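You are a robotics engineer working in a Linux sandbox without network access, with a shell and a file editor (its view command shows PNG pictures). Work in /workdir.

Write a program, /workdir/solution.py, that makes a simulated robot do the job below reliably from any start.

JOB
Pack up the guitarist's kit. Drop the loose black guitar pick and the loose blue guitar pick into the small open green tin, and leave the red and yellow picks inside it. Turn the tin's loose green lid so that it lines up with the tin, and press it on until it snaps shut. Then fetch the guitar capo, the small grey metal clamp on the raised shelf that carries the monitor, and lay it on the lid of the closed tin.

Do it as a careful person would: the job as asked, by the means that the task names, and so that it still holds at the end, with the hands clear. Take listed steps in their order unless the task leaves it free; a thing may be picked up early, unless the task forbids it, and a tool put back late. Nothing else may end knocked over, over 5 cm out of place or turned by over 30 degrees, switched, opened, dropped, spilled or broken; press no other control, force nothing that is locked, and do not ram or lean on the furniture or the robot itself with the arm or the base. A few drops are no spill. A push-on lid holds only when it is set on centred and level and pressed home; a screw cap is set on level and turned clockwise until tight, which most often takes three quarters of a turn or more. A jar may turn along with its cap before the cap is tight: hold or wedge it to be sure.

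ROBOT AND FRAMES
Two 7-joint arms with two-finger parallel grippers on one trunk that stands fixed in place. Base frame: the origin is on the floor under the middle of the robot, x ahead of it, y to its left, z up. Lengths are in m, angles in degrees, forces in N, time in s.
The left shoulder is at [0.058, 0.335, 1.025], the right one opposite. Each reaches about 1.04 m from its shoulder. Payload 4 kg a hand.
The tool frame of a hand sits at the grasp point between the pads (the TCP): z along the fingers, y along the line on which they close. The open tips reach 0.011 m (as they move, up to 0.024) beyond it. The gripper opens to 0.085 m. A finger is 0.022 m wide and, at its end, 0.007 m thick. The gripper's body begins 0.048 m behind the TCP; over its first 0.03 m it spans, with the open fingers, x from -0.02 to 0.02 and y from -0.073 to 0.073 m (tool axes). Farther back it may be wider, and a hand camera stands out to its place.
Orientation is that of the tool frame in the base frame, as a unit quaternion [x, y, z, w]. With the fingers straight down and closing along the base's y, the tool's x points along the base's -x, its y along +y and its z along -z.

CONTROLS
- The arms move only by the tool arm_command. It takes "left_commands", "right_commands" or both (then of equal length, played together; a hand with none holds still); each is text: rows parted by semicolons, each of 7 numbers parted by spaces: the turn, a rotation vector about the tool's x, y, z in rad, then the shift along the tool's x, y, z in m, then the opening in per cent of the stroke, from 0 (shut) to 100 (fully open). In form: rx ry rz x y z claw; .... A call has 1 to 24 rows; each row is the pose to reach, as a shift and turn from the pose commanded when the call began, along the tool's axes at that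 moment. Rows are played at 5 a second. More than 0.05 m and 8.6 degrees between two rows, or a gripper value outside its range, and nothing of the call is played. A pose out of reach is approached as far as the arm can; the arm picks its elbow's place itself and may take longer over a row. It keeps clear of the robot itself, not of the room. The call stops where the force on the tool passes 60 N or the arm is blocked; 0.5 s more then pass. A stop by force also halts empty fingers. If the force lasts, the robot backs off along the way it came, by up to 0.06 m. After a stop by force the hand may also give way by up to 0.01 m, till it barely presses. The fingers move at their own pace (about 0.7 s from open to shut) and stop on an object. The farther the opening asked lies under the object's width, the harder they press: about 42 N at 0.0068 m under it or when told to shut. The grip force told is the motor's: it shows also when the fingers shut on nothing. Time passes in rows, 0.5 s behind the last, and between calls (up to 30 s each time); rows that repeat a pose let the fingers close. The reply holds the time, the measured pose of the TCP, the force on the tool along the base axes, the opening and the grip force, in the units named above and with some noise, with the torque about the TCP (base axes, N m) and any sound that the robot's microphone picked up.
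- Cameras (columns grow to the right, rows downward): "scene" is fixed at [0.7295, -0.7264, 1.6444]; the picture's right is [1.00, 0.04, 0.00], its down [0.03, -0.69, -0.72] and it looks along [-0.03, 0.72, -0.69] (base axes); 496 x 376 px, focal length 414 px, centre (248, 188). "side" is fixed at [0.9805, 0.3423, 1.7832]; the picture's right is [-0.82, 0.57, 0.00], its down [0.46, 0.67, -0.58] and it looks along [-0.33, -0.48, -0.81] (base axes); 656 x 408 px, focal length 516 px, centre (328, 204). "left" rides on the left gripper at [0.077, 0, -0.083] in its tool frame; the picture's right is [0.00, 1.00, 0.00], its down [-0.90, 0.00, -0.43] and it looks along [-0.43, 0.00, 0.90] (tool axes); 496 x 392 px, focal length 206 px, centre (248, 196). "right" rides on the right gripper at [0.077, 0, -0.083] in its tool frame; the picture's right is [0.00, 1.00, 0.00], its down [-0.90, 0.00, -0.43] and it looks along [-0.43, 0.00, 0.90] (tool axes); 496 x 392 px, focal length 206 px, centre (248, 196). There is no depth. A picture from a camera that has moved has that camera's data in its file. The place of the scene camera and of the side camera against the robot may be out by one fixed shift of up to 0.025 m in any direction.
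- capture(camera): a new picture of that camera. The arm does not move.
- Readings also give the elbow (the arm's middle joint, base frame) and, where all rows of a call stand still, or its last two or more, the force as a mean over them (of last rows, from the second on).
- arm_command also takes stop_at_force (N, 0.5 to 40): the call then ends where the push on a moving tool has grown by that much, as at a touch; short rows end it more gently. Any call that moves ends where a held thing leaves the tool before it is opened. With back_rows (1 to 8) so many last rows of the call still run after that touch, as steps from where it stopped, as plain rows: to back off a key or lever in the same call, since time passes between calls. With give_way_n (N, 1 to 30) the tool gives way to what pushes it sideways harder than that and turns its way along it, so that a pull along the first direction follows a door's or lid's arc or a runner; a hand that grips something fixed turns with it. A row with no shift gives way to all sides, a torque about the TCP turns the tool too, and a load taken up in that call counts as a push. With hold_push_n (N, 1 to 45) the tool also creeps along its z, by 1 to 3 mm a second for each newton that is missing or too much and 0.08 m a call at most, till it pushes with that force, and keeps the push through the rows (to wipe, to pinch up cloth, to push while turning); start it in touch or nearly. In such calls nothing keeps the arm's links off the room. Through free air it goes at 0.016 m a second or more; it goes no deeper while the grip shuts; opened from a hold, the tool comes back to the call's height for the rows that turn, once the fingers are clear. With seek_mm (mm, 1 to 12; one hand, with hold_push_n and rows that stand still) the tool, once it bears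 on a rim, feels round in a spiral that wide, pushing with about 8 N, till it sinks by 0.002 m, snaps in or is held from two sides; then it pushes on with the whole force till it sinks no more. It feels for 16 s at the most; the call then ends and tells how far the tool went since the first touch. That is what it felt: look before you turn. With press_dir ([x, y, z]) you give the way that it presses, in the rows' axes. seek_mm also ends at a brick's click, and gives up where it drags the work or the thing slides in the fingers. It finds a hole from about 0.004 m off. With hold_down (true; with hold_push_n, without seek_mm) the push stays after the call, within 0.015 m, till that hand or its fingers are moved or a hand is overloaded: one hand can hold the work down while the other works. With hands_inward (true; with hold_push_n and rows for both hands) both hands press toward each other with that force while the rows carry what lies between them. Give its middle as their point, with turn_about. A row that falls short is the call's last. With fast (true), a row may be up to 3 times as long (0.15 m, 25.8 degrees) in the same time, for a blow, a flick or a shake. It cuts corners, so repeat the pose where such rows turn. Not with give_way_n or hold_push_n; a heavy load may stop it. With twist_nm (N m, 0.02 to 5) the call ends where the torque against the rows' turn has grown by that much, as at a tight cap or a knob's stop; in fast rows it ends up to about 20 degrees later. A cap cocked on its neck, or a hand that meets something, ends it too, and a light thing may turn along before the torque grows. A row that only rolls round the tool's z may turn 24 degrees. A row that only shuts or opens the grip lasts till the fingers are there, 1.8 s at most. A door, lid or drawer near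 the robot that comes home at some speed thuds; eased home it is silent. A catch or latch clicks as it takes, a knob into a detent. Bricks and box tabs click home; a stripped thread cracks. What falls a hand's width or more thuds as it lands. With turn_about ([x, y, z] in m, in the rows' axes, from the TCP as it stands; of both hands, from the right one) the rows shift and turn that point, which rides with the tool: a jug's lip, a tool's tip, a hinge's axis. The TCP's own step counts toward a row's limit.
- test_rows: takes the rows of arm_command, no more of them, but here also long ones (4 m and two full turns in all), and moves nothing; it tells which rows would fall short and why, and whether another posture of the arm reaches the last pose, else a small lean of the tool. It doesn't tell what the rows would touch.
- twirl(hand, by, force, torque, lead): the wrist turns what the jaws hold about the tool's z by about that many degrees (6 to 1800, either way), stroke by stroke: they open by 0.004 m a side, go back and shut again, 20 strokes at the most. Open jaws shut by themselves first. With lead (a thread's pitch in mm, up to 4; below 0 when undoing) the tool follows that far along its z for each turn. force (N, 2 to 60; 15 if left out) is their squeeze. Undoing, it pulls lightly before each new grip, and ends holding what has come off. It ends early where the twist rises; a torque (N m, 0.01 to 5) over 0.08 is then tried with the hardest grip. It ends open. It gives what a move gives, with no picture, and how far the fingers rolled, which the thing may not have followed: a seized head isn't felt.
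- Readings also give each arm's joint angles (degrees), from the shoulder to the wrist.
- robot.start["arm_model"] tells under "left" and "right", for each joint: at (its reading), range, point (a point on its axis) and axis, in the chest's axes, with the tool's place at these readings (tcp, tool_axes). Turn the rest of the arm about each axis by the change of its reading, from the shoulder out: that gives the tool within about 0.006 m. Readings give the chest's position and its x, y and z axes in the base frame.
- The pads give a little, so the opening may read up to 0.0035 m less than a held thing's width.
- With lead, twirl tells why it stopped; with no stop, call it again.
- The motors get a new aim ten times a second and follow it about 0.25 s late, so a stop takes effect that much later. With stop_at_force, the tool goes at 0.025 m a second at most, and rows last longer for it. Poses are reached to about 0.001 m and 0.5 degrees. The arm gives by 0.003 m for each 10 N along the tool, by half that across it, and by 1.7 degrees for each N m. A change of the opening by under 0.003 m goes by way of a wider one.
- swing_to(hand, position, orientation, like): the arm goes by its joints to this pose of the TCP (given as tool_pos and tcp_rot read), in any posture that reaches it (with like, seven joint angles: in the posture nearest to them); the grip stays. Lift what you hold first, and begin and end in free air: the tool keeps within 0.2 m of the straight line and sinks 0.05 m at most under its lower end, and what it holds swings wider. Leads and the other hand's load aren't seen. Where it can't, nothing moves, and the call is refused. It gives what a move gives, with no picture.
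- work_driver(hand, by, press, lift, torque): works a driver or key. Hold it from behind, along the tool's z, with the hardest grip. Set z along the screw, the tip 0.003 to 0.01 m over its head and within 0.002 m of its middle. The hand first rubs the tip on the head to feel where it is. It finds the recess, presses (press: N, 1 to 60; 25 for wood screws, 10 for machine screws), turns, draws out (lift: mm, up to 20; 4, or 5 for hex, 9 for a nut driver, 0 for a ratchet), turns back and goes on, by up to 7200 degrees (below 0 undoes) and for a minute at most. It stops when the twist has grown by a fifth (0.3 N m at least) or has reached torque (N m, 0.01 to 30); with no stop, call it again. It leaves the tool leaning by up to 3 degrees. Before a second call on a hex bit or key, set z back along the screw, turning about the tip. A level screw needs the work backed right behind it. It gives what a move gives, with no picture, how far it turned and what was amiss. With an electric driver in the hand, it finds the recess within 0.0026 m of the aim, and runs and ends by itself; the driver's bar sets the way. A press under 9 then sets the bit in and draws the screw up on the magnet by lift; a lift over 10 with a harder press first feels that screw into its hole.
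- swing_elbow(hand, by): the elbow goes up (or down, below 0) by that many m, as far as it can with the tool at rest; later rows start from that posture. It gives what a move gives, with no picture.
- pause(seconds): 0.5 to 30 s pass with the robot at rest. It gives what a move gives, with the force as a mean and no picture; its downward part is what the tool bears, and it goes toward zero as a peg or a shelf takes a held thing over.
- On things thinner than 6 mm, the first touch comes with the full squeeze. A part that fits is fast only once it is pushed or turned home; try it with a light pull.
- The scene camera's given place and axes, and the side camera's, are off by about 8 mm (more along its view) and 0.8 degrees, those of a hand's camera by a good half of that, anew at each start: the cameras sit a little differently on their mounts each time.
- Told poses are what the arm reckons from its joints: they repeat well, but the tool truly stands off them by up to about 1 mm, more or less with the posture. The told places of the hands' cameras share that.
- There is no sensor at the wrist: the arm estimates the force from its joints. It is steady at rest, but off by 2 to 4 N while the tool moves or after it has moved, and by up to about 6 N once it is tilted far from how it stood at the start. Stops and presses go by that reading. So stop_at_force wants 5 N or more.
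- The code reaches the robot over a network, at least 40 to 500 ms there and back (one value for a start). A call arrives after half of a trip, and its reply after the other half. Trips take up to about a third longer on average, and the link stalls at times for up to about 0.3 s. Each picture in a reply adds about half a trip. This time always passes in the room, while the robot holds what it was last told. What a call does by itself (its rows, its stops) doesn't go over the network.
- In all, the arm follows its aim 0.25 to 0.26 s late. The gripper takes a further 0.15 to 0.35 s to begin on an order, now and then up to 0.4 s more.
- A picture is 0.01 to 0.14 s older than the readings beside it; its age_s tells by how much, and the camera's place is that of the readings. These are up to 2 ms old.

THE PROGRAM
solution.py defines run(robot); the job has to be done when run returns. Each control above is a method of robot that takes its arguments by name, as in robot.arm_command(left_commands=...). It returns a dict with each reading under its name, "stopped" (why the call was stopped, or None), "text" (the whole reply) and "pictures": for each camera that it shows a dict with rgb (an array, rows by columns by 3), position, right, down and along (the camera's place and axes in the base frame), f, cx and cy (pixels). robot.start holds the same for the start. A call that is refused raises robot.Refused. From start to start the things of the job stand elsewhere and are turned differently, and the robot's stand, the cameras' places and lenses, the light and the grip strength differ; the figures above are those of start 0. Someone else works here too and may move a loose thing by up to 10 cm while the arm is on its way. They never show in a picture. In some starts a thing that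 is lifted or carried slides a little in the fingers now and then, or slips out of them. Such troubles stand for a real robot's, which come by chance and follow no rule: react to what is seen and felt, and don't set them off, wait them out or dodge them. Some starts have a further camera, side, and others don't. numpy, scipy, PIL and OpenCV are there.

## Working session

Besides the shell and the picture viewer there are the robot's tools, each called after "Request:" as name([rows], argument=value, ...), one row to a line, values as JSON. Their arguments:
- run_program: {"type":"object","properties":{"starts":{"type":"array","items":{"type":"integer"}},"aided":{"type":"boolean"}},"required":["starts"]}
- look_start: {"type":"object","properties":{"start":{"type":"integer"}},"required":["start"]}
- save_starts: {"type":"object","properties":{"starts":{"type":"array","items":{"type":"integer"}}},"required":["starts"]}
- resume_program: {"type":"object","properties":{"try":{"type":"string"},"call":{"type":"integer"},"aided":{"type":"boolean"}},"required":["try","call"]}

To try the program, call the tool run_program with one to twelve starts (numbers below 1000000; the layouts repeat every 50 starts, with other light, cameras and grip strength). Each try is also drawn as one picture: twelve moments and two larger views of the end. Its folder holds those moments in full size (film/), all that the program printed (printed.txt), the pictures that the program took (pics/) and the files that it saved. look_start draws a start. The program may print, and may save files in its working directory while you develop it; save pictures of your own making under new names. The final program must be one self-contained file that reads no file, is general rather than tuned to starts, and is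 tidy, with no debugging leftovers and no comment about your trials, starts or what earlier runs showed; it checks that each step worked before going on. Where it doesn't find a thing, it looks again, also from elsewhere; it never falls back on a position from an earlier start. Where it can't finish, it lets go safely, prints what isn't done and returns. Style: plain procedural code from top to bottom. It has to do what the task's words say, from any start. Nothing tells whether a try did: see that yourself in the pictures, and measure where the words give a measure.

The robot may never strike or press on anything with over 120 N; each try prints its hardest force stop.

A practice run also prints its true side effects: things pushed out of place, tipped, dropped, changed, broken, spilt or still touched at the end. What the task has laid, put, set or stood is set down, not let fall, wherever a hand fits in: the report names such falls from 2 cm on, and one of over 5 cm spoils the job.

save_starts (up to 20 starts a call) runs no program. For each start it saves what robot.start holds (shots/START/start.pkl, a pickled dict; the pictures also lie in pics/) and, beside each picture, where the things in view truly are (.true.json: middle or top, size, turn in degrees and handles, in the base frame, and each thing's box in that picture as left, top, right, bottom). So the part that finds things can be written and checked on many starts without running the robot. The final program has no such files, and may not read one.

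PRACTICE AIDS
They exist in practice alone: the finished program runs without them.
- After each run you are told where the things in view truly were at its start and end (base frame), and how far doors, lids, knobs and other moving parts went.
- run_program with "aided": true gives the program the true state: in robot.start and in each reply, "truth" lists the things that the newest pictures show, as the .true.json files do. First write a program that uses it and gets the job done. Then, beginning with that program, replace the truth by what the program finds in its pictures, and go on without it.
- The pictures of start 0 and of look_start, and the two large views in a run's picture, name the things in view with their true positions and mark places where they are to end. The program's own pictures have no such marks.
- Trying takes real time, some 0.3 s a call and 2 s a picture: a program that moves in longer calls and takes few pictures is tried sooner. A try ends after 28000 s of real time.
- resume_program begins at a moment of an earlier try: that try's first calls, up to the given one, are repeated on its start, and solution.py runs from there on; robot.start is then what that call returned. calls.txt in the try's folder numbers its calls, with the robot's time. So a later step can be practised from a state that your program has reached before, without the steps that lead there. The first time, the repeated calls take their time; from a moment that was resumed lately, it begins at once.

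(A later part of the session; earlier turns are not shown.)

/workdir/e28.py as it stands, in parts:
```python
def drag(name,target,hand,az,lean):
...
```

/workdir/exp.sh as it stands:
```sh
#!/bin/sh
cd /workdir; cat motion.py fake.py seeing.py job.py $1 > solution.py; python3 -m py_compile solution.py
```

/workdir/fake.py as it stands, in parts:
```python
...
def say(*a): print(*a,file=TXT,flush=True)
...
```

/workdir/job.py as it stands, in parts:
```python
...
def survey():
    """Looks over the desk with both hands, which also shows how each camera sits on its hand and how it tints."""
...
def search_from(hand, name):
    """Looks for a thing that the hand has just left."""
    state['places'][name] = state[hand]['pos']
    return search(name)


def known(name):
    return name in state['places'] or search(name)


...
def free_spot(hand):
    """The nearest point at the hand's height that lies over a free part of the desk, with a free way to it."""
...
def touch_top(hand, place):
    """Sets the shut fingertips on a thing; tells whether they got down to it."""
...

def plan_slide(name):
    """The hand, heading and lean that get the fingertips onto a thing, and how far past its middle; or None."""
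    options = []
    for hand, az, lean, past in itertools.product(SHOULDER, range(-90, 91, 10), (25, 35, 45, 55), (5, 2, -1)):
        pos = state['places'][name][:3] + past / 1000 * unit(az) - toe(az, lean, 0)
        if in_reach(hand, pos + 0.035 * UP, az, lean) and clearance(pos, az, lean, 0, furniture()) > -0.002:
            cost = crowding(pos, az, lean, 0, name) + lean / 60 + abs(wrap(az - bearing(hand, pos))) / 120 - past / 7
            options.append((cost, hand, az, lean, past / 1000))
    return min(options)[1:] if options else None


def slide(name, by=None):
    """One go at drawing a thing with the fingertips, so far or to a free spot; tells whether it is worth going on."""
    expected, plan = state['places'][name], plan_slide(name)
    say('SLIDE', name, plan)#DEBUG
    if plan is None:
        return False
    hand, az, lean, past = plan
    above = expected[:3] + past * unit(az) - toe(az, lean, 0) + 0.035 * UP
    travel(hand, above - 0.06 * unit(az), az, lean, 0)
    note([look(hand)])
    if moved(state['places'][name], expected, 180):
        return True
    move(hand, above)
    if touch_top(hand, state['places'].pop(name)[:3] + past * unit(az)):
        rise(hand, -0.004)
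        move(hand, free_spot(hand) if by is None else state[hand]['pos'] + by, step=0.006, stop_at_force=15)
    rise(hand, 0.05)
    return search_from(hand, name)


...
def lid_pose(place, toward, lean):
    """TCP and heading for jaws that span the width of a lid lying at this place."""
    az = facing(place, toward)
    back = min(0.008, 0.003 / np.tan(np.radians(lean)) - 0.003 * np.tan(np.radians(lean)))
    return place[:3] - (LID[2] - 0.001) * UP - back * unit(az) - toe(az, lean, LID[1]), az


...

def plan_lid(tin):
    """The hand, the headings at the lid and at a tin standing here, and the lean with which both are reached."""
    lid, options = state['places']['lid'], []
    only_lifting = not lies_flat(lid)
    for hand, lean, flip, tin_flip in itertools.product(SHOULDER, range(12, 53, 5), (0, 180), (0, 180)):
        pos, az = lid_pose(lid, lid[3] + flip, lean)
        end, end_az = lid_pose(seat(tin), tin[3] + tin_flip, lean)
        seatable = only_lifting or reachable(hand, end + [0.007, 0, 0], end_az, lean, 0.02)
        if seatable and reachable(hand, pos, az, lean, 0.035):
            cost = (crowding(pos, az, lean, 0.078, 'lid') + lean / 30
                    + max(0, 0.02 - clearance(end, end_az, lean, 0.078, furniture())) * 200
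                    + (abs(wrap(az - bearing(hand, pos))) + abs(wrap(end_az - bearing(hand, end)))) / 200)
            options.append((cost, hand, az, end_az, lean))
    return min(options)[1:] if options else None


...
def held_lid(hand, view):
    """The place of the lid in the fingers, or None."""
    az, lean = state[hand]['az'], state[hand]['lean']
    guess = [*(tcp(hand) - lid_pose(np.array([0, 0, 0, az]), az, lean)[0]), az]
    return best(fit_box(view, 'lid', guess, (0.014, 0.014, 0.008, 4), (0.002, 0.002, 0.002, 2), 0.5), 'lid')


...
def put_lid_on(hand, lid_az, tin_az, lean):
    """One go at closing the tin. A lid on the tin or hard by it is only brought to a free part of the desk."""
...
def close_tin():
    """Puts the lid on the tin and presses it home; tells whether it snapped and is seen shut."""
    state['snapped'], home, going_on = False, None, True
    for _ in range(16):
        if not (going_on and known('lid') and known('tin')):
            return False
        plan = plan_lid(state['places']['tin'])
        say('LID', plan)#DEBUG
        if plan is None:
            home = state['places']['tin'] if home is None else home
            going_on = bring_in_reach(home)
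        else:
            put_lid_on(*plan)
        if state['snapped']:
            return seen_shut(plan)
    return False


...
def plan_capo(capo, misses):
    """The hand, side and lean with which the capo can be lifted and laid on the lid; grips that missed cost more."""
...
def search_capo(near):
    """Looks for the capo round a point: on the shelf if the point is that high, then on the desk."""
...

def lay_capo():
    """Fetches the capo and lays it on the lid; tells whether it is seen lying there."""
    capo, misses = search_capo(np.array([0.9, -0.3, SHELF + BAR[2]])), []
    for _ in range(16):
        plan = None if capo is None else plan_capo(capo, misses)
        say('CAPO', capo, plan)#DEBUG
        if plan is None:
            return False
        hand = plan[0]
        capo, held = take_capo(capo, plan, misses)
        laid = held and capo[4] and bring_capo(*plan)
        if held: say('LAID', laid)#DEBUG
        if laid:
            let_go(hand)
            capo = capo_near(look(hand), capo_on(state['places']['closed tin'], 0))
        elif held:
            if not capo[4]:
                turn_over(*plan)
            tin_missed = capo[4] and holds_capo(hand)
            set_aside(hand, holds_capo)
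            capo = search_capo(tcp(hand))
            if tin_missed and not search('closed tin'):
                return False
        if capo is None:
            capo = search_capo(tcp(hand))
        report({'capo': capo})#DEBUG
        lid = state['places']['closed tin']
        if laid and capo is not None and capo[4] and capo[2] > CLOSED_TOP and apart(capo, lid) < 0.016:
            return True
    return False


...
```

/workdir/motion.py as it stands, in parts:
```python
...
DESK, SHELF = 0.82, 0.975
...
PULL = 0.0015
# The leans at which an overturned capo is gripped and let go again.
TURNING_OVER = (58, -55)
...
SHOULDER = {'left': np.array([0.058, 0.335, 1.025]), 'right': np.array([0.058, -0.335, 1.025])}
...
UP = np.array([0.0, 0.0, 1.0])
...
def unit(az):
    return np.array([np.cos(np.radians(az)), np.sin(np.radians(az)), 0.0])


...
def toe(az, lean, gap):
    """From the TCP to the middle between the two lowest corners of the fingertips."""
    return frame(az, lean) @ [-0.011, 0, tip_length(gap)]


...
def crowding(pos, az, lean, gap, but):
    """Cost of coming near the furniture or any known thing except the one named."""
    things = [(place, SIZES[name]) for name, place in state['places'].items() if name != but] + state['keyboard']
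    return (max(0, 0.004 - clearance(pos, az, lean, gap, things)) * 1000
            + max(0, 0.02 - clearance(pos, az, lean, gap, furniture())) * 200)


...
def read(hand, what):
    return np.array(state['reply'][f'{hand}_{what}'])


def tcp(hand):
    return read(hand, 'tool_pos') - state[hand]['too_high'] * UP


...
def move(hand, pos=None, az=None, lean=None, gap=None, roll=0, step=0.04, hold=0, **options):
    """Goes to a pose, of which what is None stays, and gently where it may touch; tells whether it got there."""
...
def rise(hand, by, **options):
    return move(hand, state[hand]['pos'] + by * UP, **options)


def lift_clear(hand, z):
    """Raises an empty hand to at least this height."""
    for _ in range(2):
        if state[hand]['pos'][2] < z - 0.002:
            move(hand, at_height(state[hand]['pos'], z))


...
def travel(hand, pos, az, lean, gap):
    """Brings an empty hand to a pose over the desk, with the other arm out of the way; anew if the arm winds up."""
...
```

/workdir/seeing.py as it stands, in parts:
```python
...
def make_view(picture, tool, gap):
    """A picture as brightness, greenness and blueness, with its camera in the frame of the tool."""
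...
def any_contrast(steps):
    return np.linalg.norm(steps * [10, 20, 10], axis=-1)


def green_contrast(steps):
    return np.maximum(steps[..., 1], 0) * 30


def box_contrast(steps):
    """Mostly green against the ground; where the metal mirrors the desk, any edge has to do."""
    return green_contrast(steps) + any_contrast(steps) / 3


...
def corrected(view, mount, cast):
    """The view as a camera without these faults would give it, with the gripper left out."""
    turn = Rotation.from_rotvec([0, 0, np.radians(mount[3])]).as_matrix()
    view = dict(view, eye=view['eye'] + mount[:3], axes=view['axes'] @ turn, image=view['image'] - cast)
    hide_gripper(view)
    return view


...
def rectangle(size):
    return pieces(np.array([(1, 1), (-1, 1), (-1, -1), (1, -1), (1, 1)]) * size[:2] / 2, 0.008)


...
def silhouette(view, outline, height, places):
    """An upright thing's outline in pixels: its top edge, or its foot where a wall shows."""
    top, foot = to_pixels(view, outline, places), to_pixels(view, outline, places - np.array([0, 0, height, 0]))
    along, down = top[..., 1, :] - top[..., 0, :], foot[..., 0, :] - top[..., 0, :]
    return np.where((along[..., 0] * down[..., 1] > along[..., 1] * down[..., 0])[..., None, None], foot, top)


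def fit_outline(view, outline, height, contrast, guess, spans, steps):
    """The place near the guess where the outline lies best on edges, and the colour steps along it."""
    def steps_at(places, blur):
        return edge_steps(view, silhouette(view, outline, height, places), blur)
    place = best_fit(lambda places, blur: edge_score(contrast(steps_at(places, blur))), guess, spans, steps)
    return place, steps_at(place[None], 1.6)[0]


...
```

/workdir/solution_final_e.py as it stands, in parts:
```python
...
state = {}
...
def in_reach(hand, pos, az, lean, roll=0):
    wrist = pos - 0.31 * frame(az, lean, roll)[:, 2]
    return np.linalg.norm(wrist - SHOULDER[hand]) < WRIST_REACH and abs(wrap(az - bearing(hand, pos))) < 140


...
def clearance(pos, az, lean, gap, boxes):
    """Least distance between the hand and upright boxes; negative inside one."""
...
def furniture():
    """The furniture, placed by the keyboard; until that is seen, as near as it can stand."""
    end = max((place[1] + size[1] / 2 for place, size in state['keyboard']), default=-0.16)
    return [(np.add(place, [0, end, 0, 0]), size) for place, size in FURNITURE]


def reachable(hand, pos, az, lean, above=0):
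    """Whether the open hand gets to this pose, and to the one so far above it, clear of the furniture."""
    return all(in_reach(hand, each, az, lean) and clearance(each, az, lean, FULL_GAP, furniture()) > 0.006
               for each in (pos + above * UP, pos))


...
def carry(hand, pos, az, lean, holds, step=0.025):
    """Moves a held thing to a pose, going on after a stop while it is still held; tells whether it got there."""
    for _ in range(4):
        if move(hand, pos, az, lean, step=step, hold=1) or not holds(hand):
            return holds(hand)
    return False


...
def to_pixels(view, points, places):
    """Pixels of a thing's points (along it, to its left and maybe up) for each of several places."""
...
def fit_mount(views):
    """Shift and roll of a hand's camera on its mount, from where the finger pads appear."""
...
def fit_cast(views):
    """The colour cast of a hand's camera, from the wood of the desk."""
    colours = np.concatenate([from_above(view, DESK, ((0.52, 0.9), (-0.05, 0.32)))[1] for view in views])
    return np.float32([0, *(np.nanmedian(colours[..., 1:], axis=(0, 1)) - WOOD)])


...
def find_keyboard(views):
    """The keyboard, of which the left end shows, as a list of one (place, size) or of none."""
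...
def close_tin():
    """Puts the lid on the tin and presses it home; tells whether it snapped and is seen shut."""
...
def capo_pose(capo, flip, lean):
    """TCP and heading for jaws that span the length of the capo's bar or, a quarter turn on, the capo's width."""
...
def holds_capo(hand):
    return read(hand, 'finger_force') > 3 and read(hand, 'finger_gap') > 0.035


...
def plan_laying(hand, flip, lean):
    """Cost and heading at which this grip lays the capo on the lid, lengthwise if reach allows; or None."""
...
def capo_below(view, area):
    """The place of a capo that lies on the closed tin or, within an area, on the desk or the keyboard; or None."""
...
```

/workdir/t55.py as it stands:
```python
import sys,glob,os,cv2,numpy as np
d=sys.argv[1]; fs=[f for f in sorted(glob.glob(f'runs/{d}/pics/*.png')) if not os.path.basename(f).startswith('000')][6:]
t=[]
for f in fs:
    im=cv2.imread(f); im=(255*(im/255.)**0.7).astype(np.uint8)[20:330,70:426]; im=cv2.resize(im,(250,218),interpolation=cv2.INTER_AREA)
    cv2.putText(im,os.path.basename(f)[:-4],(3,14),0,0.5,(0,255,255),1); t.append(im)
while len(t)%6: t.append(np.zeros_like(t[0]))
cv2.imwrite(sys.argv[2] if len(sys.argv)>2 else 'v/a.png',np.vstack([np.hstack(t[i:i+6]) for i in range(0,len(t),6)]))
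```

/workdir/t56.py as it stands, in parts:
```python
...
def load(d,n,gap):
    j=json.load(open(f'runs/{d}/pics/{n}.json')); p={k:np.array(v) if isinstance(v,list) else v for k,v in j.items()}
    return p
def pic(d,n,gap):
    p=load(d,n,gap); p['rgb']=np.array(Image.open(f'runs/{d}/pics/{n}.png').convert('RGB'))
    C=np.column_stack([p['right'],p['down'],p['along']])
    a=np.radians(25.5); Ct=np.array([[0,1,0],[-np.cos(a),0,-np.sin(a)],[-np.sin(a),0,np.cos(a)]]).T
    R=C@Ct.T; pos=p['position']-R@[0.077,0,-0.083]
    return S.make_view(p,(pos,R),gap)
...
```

Request:
resume_program(try="108_start940", call=62, aided=true)

```text
start 940: the program ran to its end; ended at 188 s after 36 calls; force stops 0; side effects: none; picture: runs/109_start940/film.png
truly, at the start (base frame, m): guitar pick middle [0.521, -0.133, 0.821], turned 3.0 degrees; pick tin middle [0.756, 0.096, 0.83], turned -8.0 degrees; guitar pick middle [0.713, 0.232, 0.821], turned 165.0 degrees; guitar capo middle [0.988, -0.358, 0.987], turned -93.0 degrees; tin lid middle [0.63, 0.15, 0.824], turned -90.0 degrees; fn key middle [0.71, -0.204, 0.827], slid to -0.0 (shut 0.0, open 0.002); ctrl key middle [0.71, -0.178, 0.827], slid to -0.0 (shut 0.0, open 0.002); alt key middle [0.71, -0.227, 0.827], slid to -0.0 (shut 0.0, open 0.002)
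truly, at the end (base frame, m): guitar pick middle [0.759, 0.093, 0.825], turned 34.0 degrees; pick tin middle [0.756, 0.095, 0.83], turned -8.0 degrees; guitar pick middle [0.757, 0.095, 0.826], turned 160.0 degrees; guitar capo middle [0.988, -0.358, 0.987], turned -93.0 degrees; tin lid middle [0.751, -0.047, 0.824], turned -8.0 degrees; gel wrist rest middle [0.596, -0.66, 0.828]; back arrow key middle [0.71, -0.453, 0.827], slid to -0.0 (shut 0.0, open 0.002); down arrow key middle [0.71, -0.471, 0.827], slid to -0.0 (shut 0.0, open 0.002); forward arrow key middle [0.71, -0.49, 0.827], slid to -0.0 (shut 0.0, open 0.002); second ctrl key middle [0.71, -0.426, 0.827], slid to -0.0 (shut 0.0, open 0.002); second fn key middle [0.71, -0.403, 0.827], slid to -0.0 (shut 0.0, open 0.002); keypad zero key middle [0.71, -0.522, 0.827], slid to -0.0 (shut 0.0, open 0.002); menu key middle [0.71, -0.382, 0.827], slid to -0.0 (shut 0.0, open 0.002); keypad dot key middle [0.71, -0.549, 0.827], slid to -0.0 (shut 0.0, open 0.002); second alt key middle [0.71, -0.359, 0.827], slid to -0.0 (shut 0.0, open 0.002); up arrow key middle [0.728, -0.471, 0.827], slid to -0.0 (shut 0.0, open 0.002)
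truly, parts that move: fn key slides from 0 (shut) to 2 (open) mm: -0 at the start, -0 to -0 on the way, -0 at the end; ctrl key slides from 0 (shut) to 2 (open) mm: -0 at the start, -0 to -0 on the way, -0 at the end; alt key slides from 0 (shut) to 2 (open) mm: -0 at the start, -0 to -0 on the way, -0 at the end; back arrow key slides from 0 (shut) to 2 (open) mm: -0 at the start, -0 to -0 on the way, -0 at the end; down arrow key slides from 0 (shut) to 2 (open) mm: -0 at the start, -0 to -0 on the way, -0 at the end; second ctrl key slides from 0 (shut) to 2 (open) mm: -0 at the start, -0 to -0 on the way, -0 at the end; forward arrow key slides from 0 (shut) to 2 (open) mm: -0 at the start, -0 to -0 on the way, -0 at the end; second fn key slides from 0 (shut) to 2 (open) mm: -0 at the start, -0 to -0 on the way, -0 at the end
RESULT ('right', np.float64(-0.15625), np.float64(82.03125), 47) False
Not done: black pick into the tin, blue pick into the tin, lid pressed on, capo on the lid
```

```bash
cd /workdir; grep -v '^  [lr] t=' runs/109_start940/trace.txt | cut -c1-200; cat data.py | head -40; cat t60.py | head -40
```

```text
LOOK 0 left survey
LOOK 1 left survey
LOOK 2 left survey
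MOUNT left [ 0.0036 -0.0028  0.0027  0.075 ] [ 0.     -0.0325 -0.0628]
LOOK 3 right survey
LOOK 4 right survey
LOOK 5 right survey
MOUNT right [ 0.0038  0.     -0.0126 -0.075 ] [ 0.      0.049  -0.0203]
   saw tin [ 0.7577  0.0957  0.84   82.0312] off [1.7 0.7] z 0.0 turn 0.0 tilt 0
   saw lid [ 0.6288  0.1501  0.828  -0.1562] off [-1.2  0.1] z 1.0 turn -0.2 tilt 0
KEYBOARD [(array([ 0.7562, -0.3735,  0.829 ,  0.    ]), (np.float64(0.11549999999999583), 0.44))]
LID ('right', np.float64(-0.15625), np.float64(82.03125), 47)
LOOK 6 right inspect
   saw tin [ 0.7563  0.0951  0.84   81.25  ] off [0.3 0.1] z 0.0 turn -0.8 tilt 0
   saw lid [0.6288 0.1509 0.828  0.1562] off [-1.2  0.9] z 1.0 turn 0.2 tilt 0
LOOK 7 right inspect
   saw tin [ 0.7576  0.0949  0.84   81.4062] off [ 1.6 -0.1] z 0.0 turn -0.6 tilt 0
   saw lid [ 0.6304  0.1496  0.828  -0.1562] off [ 0.4 -0.4] z 1.0 turn -0.2 tilt 0
HEIGHT right 0.5
LOOK 8 right bring_lid
SEARCH lid
LOOK 9 right lookouts
   saw tin [ 0.7573  0.0951  0.84   81.7188] off [1.3 0.1] z 0.0 turn -0.3 tilt 0
   saw lid [ 0.7516 -0.0471  0.828  81.4062] off [ 0.6 -0.1] z 1.0 turn -0.6 tilt 0
import pickle,glob
def logs(pat):
    return {f.split('/')[1]:pickle.load(open(f,'rb')) for f in sorted(glob.glob(f'runs/{pat}/log.pkl'))}
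import t56, numpy as np, sys, cv2
from t56 import S, pic
d='092_start745'
cal={}
for h,ns in (('left',('007_left','009_left','011_left')),('right',('015_right','018_right','020_right'))):
    own=[pic(d,n,0.085) for n in ns]
    mount=S.fit_mount(own); cast=S.fit_cast([S.corrected(v,mount,0) for v in own]); cal[h]=mount,cast
true=np.array([0.629,-0.077,0.842,5.5]); T=[]
for n,gap in (('171_left',0.047),('196_left',0.047),('233_right',0.069)):
    v=S.corrected(pic(d,n,gap),*cal[n[4:]])
    o=S.rectangle(S.SIZES['closed tin'])
    place,steps=S.fit_outline(v,o,0.022,S.box_contrast,true,(0.01,0.01,0,6),(0.002,0.002,1,2))
    print(n,np.round(S.green_contrast(steps),1),np.round(S.any_contrast(steps),1))
    px=S.silhouette(v,o,0.022,place[None])[0]
    im=cv2.imread(f'runs/{d}/pics/{n}.png'); im=(255*(im/255.)**0.6).astype(np.uint8); im=cv2.resize(im,None,fx=3,fy=3,interpolation=cv2.INTER_CUBIC)
    for (a,b),g in zip(px,S.box_contrast(steps)):
        cv2.circle(im,tuple(((a+b)/2*3+1).astype(int)),2,(0,255,0) if g>1.3 else (0,0,255),-1)
    c=(px.reshape(-1,2).mean(0)*3).astype(int); im=cv2.copyMakeBorder(im,300,300,300,300,0)
    T.append(im[c[1]+50:c[1]+550,c[0]+50:c[0]+550])
cv2.imwrite('v/a.png',np.hstack(T))
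```

```bash
cd /workdir; cat t56.py | head -30; cat > t65.py <<'EOF'
import pickle, numpy as np, cv2, sys, importlib.util
src=open('motion.py').read()+open('seeing.py').read()+''.join(l for l in open('job.py') if '#DEBUG' not in l)
import types; S=types.ModuleType('S'); exec(src,S.__dict__)
np.set_printoptions(precision=4,suppress=True,linewidth=200)
def view_of(e): return S.corrected(S.make_view(e['pic'],e['pose'],e['gap']),e['mount'],e['cast'])
def guess_of(e):
    pos,axes=e['pose']; az=np.degrees(np.arctan2(axes[0,1],-axes[1,1])); lean=np.degrees(np.arcsin(axes[:,2]@S.unit(az)))
    return np.array([*(pos-S.lid_pose(np.array([0,0,0,az]),az,lean)[0]),az])
if __name__=='__main__':
    L=pickle.load(open(f'runs/{sys.argv[1]}/log.pkl','rb')); e=L[int(sys.argv[2])]; v=view_of(e); g=guess_of(e)
    o=S.rectangle(S.LID); o=np.dstack([o,o@(0,0)])
    place,steps=S.fit_outline(v,o,0.008,S.box_contrast,g,(0.014,0.014,0.008,4),(0.002,0.002,0.002,2))
    print(g,place,[t for t in e['truth'] if t['name']=='tin lid'])
    print(np.round(S.green_contrast(steps),1),np.round(S.any_contrast(steps),1))
    seen=np.isfinite(steps[:,1]).mean(); print(seen,(S.box_contrast(steps)>1.3).mean()/seen,(S.green_contrast(steps)>1.3).mean()/seen)
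    px=S.silhouette(v,o,0.008,place[None])[0]
    im=e['pic']['rgb'][...,::-1]; im=(255*(im/255.)**0.6).astype(np.uint8); im=cv2.resize(im,None,fx=2,fy=2,interpolation=cv2.INTER_CUBIC)
    for (a,b),g in zip(px,S.box_contrast(steps)):
        cv2.circle(im,tuple(((a+b)/2*2+0.5).astype(int)),2,(0,255,0) if g>1.3 else (0,0,255) if g==g else (255,0,0),-1)
    cv2.imwrite('v/a.png',im)
EOF
python3 t65.py 109_start940 8
```

```text
import json,sys,numpy as np
from PIL import Image
import importlib.util
sp=importlib.util.spec_from_file_location('s','solution.py'); S=importlib.util.module_from_spec(sp); sp.loader.exec_module(S)
np.set_printoptions(precision=4,suppress=True)
def load(d,n,gap):
    j=json.load(open(f'runs/{d}/pics/{n}.json')); p={k:np.array(v) if isinstance(v,list) else v for k,v in j.items()}
    return p
def pic(d,n,gap):
    p=load(d,n,gap); p['rgb']=np.array(Image.open(f'runs/{d}/pics/{n}.png').convert('RGB'))
    C=np.column_stack([p['right'],p['down'],p['along']])
    a=np.radians(25.5); Ct=np.array([[0,1,0],[-np.cos(a),0,-np.sin(a)],[-np.sin(a),0,np.cos(a)]]).T
    R=C@Ct.T; pos=p['position']-R@[0.077,0,-0.083]
    return S.make_view(p,(pos,R),gap)
if __name__=='__main__':
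    d='088_start511'
    own=[pic(d,n,0.085) for n in ('007_left','009_left','011_left')]
    print(own[0]['tool'])
    mount=S.fit_mount(own); cast=S.fit_cast([S.corrected(v,mount,0) for v in own]); print(mount,cast)
    S.state.update(places={},keyboard=[],loose=[],cover='lid',lid_handled=False)
    for n in ('102_left','107_left'):
        v=S.corrected(pic(d,n,0.085),mount,cast); print(S.note([v]),S.state['places'])
    S.state['lid_handled']=True
    for n in ('115_left','141_left'):
        v=S.corrected(pic(d,n,0.065),mount,cast); pos,R=v['tool']
        S.state['left']={}; S.adopt('left',pos,R); az,lean=S.state['left']['az'],S.state['left']['lean']
        guess=[*(pos-S.lid_pose(np.array([0,0,0,az]),az,lean)[0]),az]; print(pos,az,lean,np.array(guess))
        place,steps=S.fit_outline(v,S.rectangle(S.LID),S.LID[2],S.box_contrast,guess,(0.014,0.014,0.008,4),(0.002,0.002,0.002,2))
        print(place,np.isfinite(steps[:,1]).mean(),(S.box_contrast(steps)>1.3).mean(),(S.green_contrast(steps)>1.3).mean())
        S.hide(v,S.to_pixels(v,S.rectangle(S.LID),place[None]))
[ 0.742  -0.0038  0.8617 81.5043] [ 0.7418 -0.0046  0.8601 81.5668] [{'name': 'tin lid', 'centre': [0.742, -0.005, 0.858], 'size': [0.066, 0.086, 0.008], 'yaw': -8.0, 'tilt': 0, 'foot_top_z': [0.854, 0.862]}]
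[2.5 2.9 nan nan nan nan nan nan 3.  3.2 nan nan nan nan nan nan nan nan nan nan 4.1 3.4 nan nan nan nan nan nan 3.5 3.2 3.2 1.5 1.2 1.6 1.7 1.4 1.  3.2] [ 4.9  5.4  nan  nan  nan  nan  nan  nan  5.8  4.6  nan  nan  nan  nan  nan  nan  nan  nan  nan  nan  3.4  3.   nan  nan  nan  nan  nan  nan  2.8  2.7  5.3  7.7  8.3  9.1  9.7 10.2 10.6  5.8]
0.42105263157894735 1.0 0.875
```

View /workdir/v/a.png

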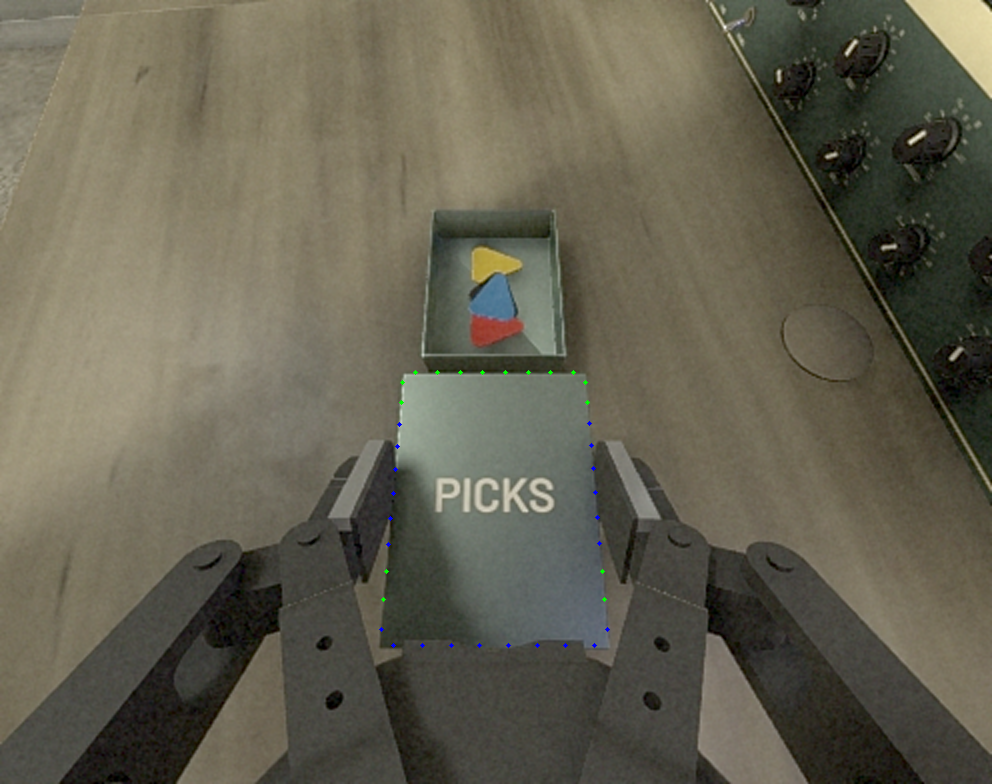

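```bash
cd /workdir; ls runs/108_start927/pics | grep png | tr '\n' ' '; tail -22 runs/108_start927/calls.txt; cat > t66.py <<'EOF'
import t56, numpy as np, sys, cv2, itertools
from t56 import S, pic
d='108_start927'
import glob,os
fs=[os.path.basename(f)[:-4] for f in sorted(glob.glob(f'runs/{d}/pics/*.png')) if not os.path.basename(f).startswith('000')][:6]
cal={}; views=[]
S.state.update(places={},keyboard=[],loose=[],cover='closed tin',lid_handled=True,no_capo=[])
for h,ns in (('left',fs[:3]),('right',fs[3:])):
    own=[pic(d,n,0.085) for n in ns]
    mount=S.fit_mount(own); cast=S.fit_cast([S.corrected(v,mount,0) for v in own]); cal[h]=mount,cast
    views+=[S.corrected(v,mount,cast) for v in own]
S.state['keyboard']=S.find_keyboard(views); print(cal,S.state['keyboard'])
S.state['places']['closed tin']=np.array([0.64,0.303,0.842,-35.])
v=S.corrected(pic(d,'131_right',0.085),*cal['right'])
capo=S.capo_below(v,S.WHOLE_DESK); print(capo)
for hand,flip,lean in itertools.product(S.SHOULDER,(0,90,180,270),(20,30,40,50,58)):
    pos,az=S.capo_pose(capo,flip,lean)
    if S.in_reach(hand,pos,az,lean): print(hand,flip,lean,pos,round(az),round(S.clearance(pos,az,lean,0.085,S.furniture()),3),S.reachable(hand,pos+0.01*S.UP,az,lean,0.02),S.plan_laying(hand,flip,lean))
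im=cv2.imread(f'runs/{d}/pics/131_right.png'); im=(255*(im/255.)**0.6).astype(np.uint8)
cv2.imwrite('v/a.png',cv2.resize(im[:200,50:400],None,fx=3,fy=3,interpolation=cv2.INTER_CUBIC))
EOF
python3 t66.py
```

```text
000_left.png 000_right.png 000_scene.png 000_side.png 007_left.png 009_left.png 012_left.png 016_right.png 018_right.png 020_right.png 026_left.png 035_left.png 037_left.png 048_left.png 055_left.png 060_left.png 070_left.png 077_left.png 081_left.png 085_left.png 094_left.png 108_left.png 113_right.png 115_right.png 124_right.png 127_right.png 129_right.png 131_right.png 86 167.0 s capture
87 168.4 s arm_command
88 171.1 s arm_command
89 175.2 s arm_command
90 175.5 s capture
91 177.4 s arm_command
92 177.7 s capture
93 179.5 s arm_command
94 182.6 s arm_command
95 184.4 s arm_command
96 185.9 s arm_command
97 187.9 s arm_command
98 189.8 s arm_command
99 191.3 s arm_command
100 191.6 s capture
101 193.8 s arm_command
102 194.0 s capture
103 197.2 s arm_command
104 197.4 s capture
105 199.6 s arm_command
106 199.8 s capture
107 205.9 s arm_command
{'left': (array([-0.0024,  0.0001,  0.0081,  0.275 ]), array([ 0.    , -0.0255,  0.036 ], dtype=float32)), 'right': (array([-0.005 ,  0.0008,  0.0088,  0.275 ]), array([ 0.    ,  0.0166, -0.0123], dtype=float32))} [(array([ 0.7577, -0.324 ,  0.829 ,  0.    ]), (np.float64(0.1244999999999955), 0.44))]
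[  0.8919  -0.2919   0.836  172.5      0.    ]
right 180 30 [ 0.9129 -0.2946  0.8412] 352 -0.023 False None
right 180 40 [ 0.9096 -0.2942  0.8412] 352 -0.014 False (np.float64(0.05216051388414301), -130)
right 180 50 [ 0.9063 -0.2938  0.8406] 352 -0.003 False (np.float64(0.05217679724964614), -130)
right 180 58 [ 0.9038 -0.2934  0.8397] 352 0.0 False (np.float64(0.05218942947551882), -130)
```

View /workdir/v/a.png

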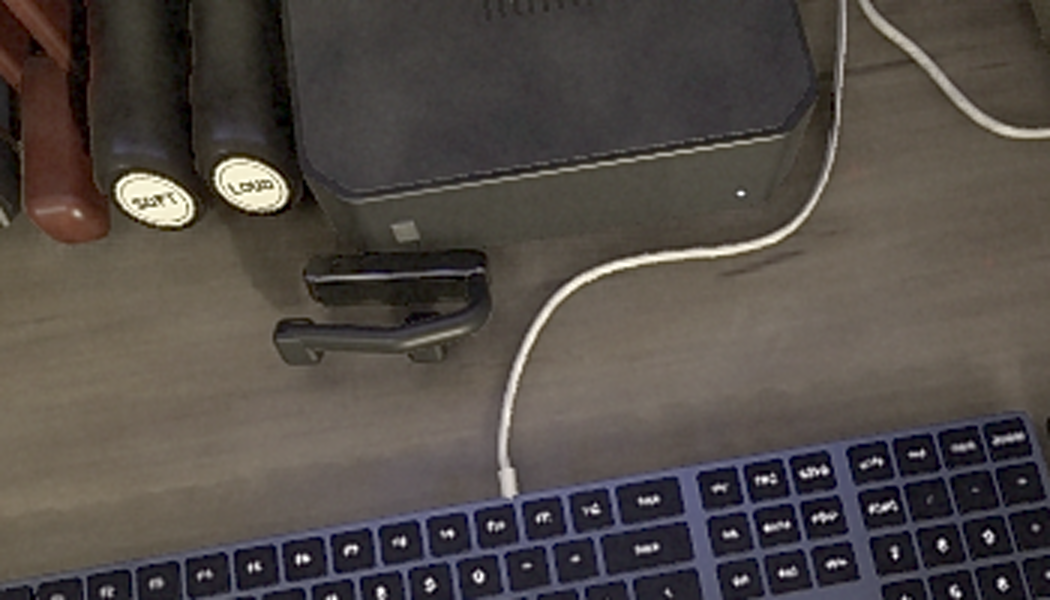

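```bash
cd /workdir; cat >> t66.py <<'EOF'
def back(v,px,z):
    d=v['tool'][1]@v['axes']@np.array([*((np.array(px)-v['centre'])/v['f']),1]); o=v['tool'][0]+v['tool'][1]@v['eye']
    return o+d*(z-o[2])/d[2]
for n,p,z in (('pc foot',(560,235),0.82),('pc foot',(760,208),0.82),('pc foot',(380,255),0.82),('mallet',(155,200),0.833),('mallet',(250,185),0.833),('red',(70,240),0.826),('pc top',(560,165),0.87),('pc top',(560,165),0.86)):
    print(n,back(v,(p[0]/3+50,p[1]/3),z))
T=[]
for z in (0.82,0.835):
    pts=np.stack(np.meshgrid(np.arange(1.02,0.78,-0.0005),np.arange(-0.05,-0.55,-0.0005),indexing='ij'),axis=-1)
    px=S.to_pixels(v,pts,[[0,0,z,0]])[0].astype(np.float32)
    t=cv2.remap(im,px,None,cv2.INTER_CUBIC)
    for x in (0.925,0.95): cv2.line(t,(0,int((1.02-x)/0.0005)),(1000,int((1.02-x)/0.0005)),(0,255,255),1)
    T.append(t)
cv2.imwrite('v/a.png',np.vstack(T))
EOF
python3 t66.py | tail -8
```

```text
pc foot [ 0.9261 -0.3615  0.82  ]
pc foot [ 0.9239 -0.4483  0.82  ]
pc foot [ 0.9301 -0.2846  0.82  ]
mallet [ 0.9603 -0.2002  0.833 ]
mallet [ 0.9605 -0.239   0.833 ]
red [ 0.9547 -0.1597  0.826 ]
pc top [ 0.9122 -0.3619  0.87  ]
pc top [ 0.9217 -0.3629  0.86  ]
```

View /workdir/v/a.png

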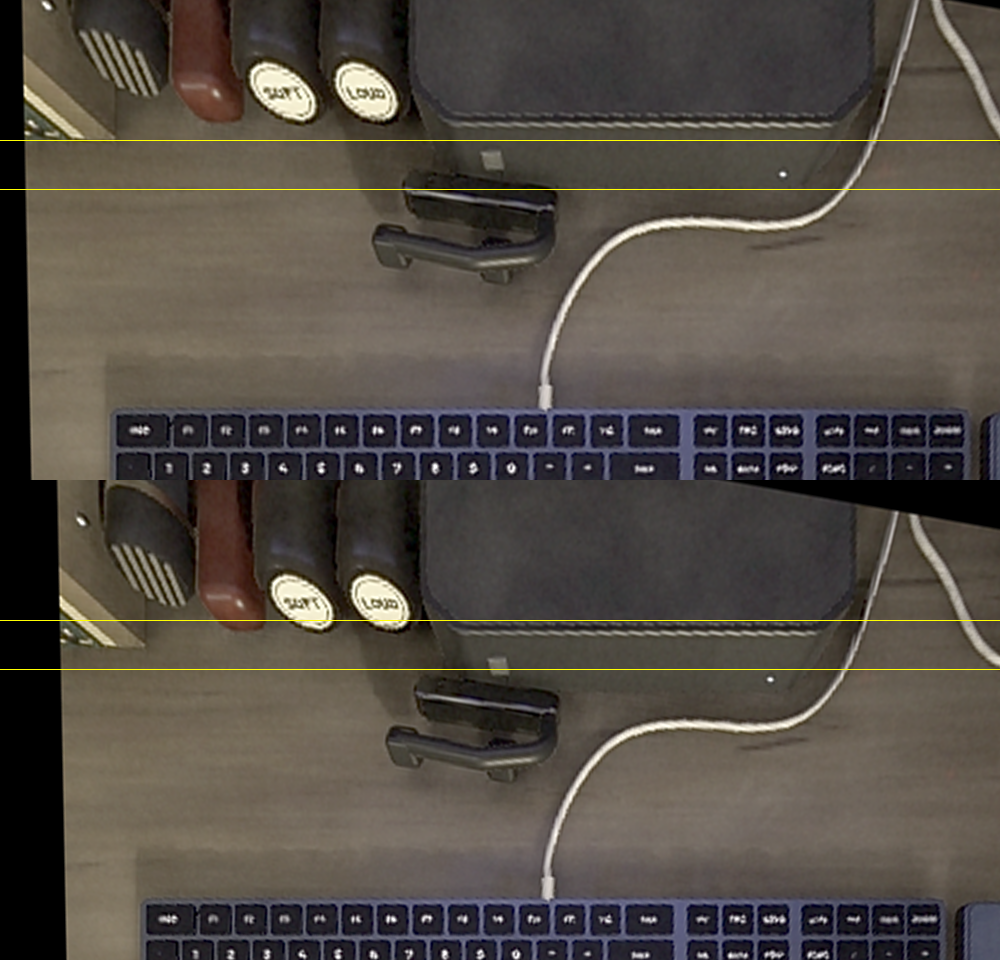

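```bash
cd /workdir; python3 - <<'EOF'
s=open('job.py').read()
def rep(a,b):
    global s
    assert s.count(a)==1,(s.count(a),a)
    s=s.replace(a,b)
rep("(0.002, 0.002, 0.002, 2), 0.5), 'lid')","(0.002, 0.002, 0.002, 2), 0.3), 'lid')")
rep('''def plan_slide(name):''','''def plan_slide(place, name):''')
rep('''        pos = state['places'][name][:3] + past / 1000 * unit(az) - toe(az, lean, 0)''','''        pos = place[:3] + past / 1000 * unit(az) - toe(az, lean, 0)''')
rep('''def slide(name, by=None):''','''def drag(hand, point, by):
    """Sets the fingertips on a thing at this point and draws it over the desk, so far or else to a free spot."""
    if touch_top(hand, point):
        rise(hand, -0.004)
        move(hand, free_spot(hand) if by is None else state[hand]['pos'] + by, step=0.006, stop_at_force=15)
    rise(hand, 0.05)


def slide(name, by=None):''')
rep('''    """One go at drawing a thing with the fingertips, so far or to a free spot; tells whether it is worth going on."""
    expected, plan = state['places'][name], plan_slide(name)
''','''    """One go at dragging a pick or the lid to where it can be gripped; tells whether it is worth going on."""
    expected = state['places'][name]
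    plan = plan_slide(expected, name)
''')
rep('''    if touch_top(hand, state['places'].pop(name)[:3] + past * unit(az)):
        rise(hand, -0.004)
        move(hand, free_spot(hand) if by is None else state[hand]['pos'] + by, step=0.006, stop_at_force=15)
    rise(hand, 0.05)
    return search_from(hand, name)
''','''    drag(hand, state['places'].pop(name)[:3] + past * unit(az), by)
    return search_from(hand, name)
''')
rep('''def lay_capo():''','''def draw_out(capo):
    """Drags a capo that has fallen hard by the rack into the open; returns its new place, or None."""
    point = np.array([min(capo[0], BEFORE_RACK + 0.04), capo[1], capo[2] + 0.003])
    plan = plan_slide(point, None) if capo[2] < SHELF and capo[0] > BEFORE_RACK + 0.005 else None
    say('DRAW OUT', plan)#DEBUG
    if plan is None:
        return None
    hand, az, lean, _ = plan
    travel(hand, point - toe(az, lean, 0) + 0.03 * UP, az, lean, 0)
    drag(hand, point, [BEFORE_RACK - capo[0], 0, 0])
    return search_capo(tcp(hand))


def lay_capo():''')
rep('''        plan = None if capo is None else plan_capo(capo, misses)
        say('CAPO', capo, plan)#DEBUG
        if plan is None:
            return False
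''','''        if capo is None:
            return False
        plan = plan_capo(capo, misses)
        say('CAPO', capo, plan)#DEBUG
        if plan is None:
            capo = draw_out(capo)
            continue
''')
# vary the way after goes in vain
rep('''def plan_lid(tin):
    """The hand, the headings at the lid and at a tin standing here, and the lean with which both are reached."""''',
'''def plan_lid(tin, goes=()):
    """The hand, the headings at the lid and at a tin standing here, and the lean; ways often tried cost more."""''')
rep('''            cost = (crowding(pos, az, lean, 0.078, 'lid') + lean / 30
''','''            in_vain = sum(1 + (go[3] == lean) for go in goes if go[0] == hand)
            cost = (crowding(pos, az, lean, 0.078, 'lid') + lean / 30 + 0.15 * max(0, in_vain - 6)
''')
rep('''    state['snapped'], home, going_on = False, None, True''','''    state['snapped'], home, goes, going_on = False, None, [], True''')
rep('''        plan = plan_lid(state['places']['tin'])
''','''        plan = plan_lid(state['places']['tin'], goes)
''')
rep('''        else:
            put_lid_on(*plan)
''','''        else:
            goes.append(plan)
            put_lid_on(*plan)
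''')
open('job.py','w').write(s)
s=open('motion.py').read()
rep('''# The leans at which an overturned''','''# The x up to which the open hand gets round a fallen capo without meeting the rack.
BEFORE_RACK = 0.862
# The leans at which an overturned''')
open('motion.py','w').write(s)
EOF
cat > e34.py <<'EOF'

def pack(todo):
    for h in SHOULDER:
        state[h]['gap'] = float(read(h, 'finger_gap')); lift_clear(h, DESK + 0.1)
    state.update(loose=[], cover='closed tin', lid_handled=True)
    survey()
    print('RESULT', known('closed tin') and lay_capo())
EOF
./exp.sh e34.py
```

```text
(no output)
```

Request:
resume_program(try="108_start927", call=106, aided=true)

```text
start 927: the program ran to its end; ended at 381 s after 83 calls; force stops 0; side effects: none; picture: runs/110_start927/film.png
truly, at the start (base frame, m): guitar pick middle [0.808, -0.057, 0.821], turned -62.0 degrees; pick tin middle [0.634, 0.3, 0.83], turned -125.0 degrees; guitar pick middle [0.54, 0.082, 0.821], turned 88.0 degrees; guitar capo middle [0.988, -0.308, 0.987], turned -93.0 degrees; tin lid middle [0.63, 0.2, 0.824], turned -90.0 degrees
truly, at the end (base frame, m): guitar pick middle [0.64, 0.302, 0.825], turned -4.0 degrees; pick tin middle [0.64, 0.303, 0.83], turned -125.0 degrees; guitar pick middle [0.64, 0.302, 0.827], turned 178.0 degrees; guitar capo middle [0.64, 0.305, 0.852], turned -40.0 degrees; tin lid middle [0.64, 0.303, 0.838], turned -125.0 degrees; gel wrist rest middle [0.596, -0.61, 0.828]; guitar pick middle [0.625, 0.311, 0.825], turned -35.0 degrees; guitar pick middle [0.654, 0.29, 0.825], turned -35.0 degrees; pop filter middle [0.378, -0.865, 1.02], turned to -0.0 degrees (shut 0.0, open -60.0); second shift key middle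 [0.728, -0.364, 0.827], slid to -0.0 (shut 0.0, open 0.002); instant print middle [0.825, 0.472, 0.981], turned -86.0 degrees
truly, parts that move: keypad zero key slides from 0 (shut) to 2 (open) mm: -0 at the start, -0 to -0 on the way, -0 at the end; keypad dot key slides from 0 (shut) to 2 (open) mm: -0 at the start, -0 to -0 on the way, -0 at the end; second ctrl key slides from 0 (shut) to 2 (open) mm: -0 at the start, -0 to -0 on the way, -0 at the end; pop filter turns from 0 (shut) to -60 (open) degrees: -0 at the start, -0 to -0 on the way, -0 at the end; keypad enter key slides from 0 (shut) to 2 (open) mm: -0 at the start, -0 to -0 on the way, -0 at the end; second shift key slides from 0 (shut) to 2 (open) mm: -0 at the start, -0 to -0 on the way, -0 at the end; second alt key slides from 0 (shut) to 2 (open) mm: -0 at the start, -0 to -0 on the way, -0 at the end; input load knob turns from 0 (shut) to 270 (open) degrees: 190 at the start, 190 to 190 on the way, 190 at the end
RESULT True
Not done: black pick into the tin, blue pick into the tin, lid pressed on, capo on the lid
```

```bash
cd /workdir; grep -v '^  [lr] t=' runs/110_start927/trace.txt | cut -c1-200 | tail -n +9; python3 t55.py 110_start927 v/a.png
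```

```text
   saw closed tin [  0.6397   0.3021   0.842  -35.    ] off [-0.3 -0.9] z 0.0 turn 0.0 tilt 0
KEYBOARD [(array([ 0.7577, -0.3255,  0.829 ,  0.    ]), (np.float64(0.1244999999999955), 0.44))]
SEARCH capo [ 0.9   -0.3    0.991]
LOOK 6 right search_capo
LOOK 7 right search_capo
LOOK 8 right search_capo
LOOK 9 right lookouts
CAPO [  0.893   -0.2918   0.836  172.       0.    ] None
DRAW OUT ('right', 0, 55, -0.001)
SEARCH capo [ 0.8487 -0.2908  0.901 ]
LOOK 10 right lookouts
CAPO [  0.8587  -0.2946   0.836  177.75     0.    ] ('right', 180, 40)
LOOK 11 right take_capo
   saw capo [  0.8601  -0.2919   0.836  174.1875   0.    ] off [ 0.1 -1.9] z -16.0 turn 179.2 tilt 159
LAID 0.0
TURN OVER [ 0.6   -0.23   0.905] 90
SEARCH capo [ 0.5994 -0.2307  0.8906]
LOOK 12 right lookouts
   saw capo [  0.6009  -0.2459   0.836  270.5      0.    ] off [2.9 2.1] z -16.0 turn -179.5 tilt 159
CAPO [  0.6009  -0.2459   0.836  270.5      0.    ] ('right', 90, 58)
LOOK 13 right take_capo
   saw capo [  0.5984  -0.2476   0.836  268.875    0.    ] off [0.4 0.4] z -16.0 turn 178.9 tilt 159
LAID 0.0
TURN OVER [ 0.6   -0.23   0.905] 90
SEARCH capo [ 0.6001 -0.2297  0.8898]
UNWIND right None [ -7.2  -3.6  18.4 101.7  -5.8  68.1  27.2]
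LOOK 14 right lookouts
   saw capo [ 0.5831 -0.2108  0.836  11.1875  1.    ] off [ 2.1 -0.8] z -7.0 turn -0.8 tilt 2
CAPO [ 0.5831 -0.2108  0.836  11.1875  1.    ] ('right', 0, 30)
LOOK 15 right take_capo
   saw capo [ 0.583  -0.2114  0.836  11.6875  1.    ] off [ 2.  -1.4] z -7.0 turn -0.3 tilt 2
LOOK 16 right bring_capo
   saw closed tin [  0.6417   0.3037   0.842  -35.4688] off [1.7 0.7] z 0.0 turn -0.5 tilt 0
LAID True
LOOK 17 right lay_capo
   saw capo [ 0.6421  0.3046  0.858  49.8125  1.    ] off [ 2.1 -0.4] z -6.0 turn -0.2 tilt 2
```

```bash
cd /workdir; cat > e35.py <<'EOF'

_bring = bring_capo
def bring_capo(hand, flip, lean):
    arm = state[hand]
    if arm['pos'][2] > SHELF and not state.get('dropped'):
        state['dropped'] = True
        k = int(abs(state['places']['closed tin'][0]) * 1e5) % 7
        x = (0.925, 0.915, 0.905, 0.895, 0.885, 0.87, 0.85)[k]
        say('DROP AT', x)
        carry(hand, np.array([x + 0.02, *arm['pos'][1:]]), 0, lean, holds_capo)
        if holds_capo(hand):
            move(hand, np.array([x - 0.02, *arm['pos'][1:]]), gap=0.078, step=0.006)
            move(hand, np.array([0.84, *arm['pos'][1:]]), gap=0.03)
        return False
    return _bring(hand, flip, lean)

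def pack(todo):
    state['loose'] = []
    survey()
    print('RESULT', close_tin() and lay_capo())
EOF
./exp.sh e35.py
```

```text
(no output)
```

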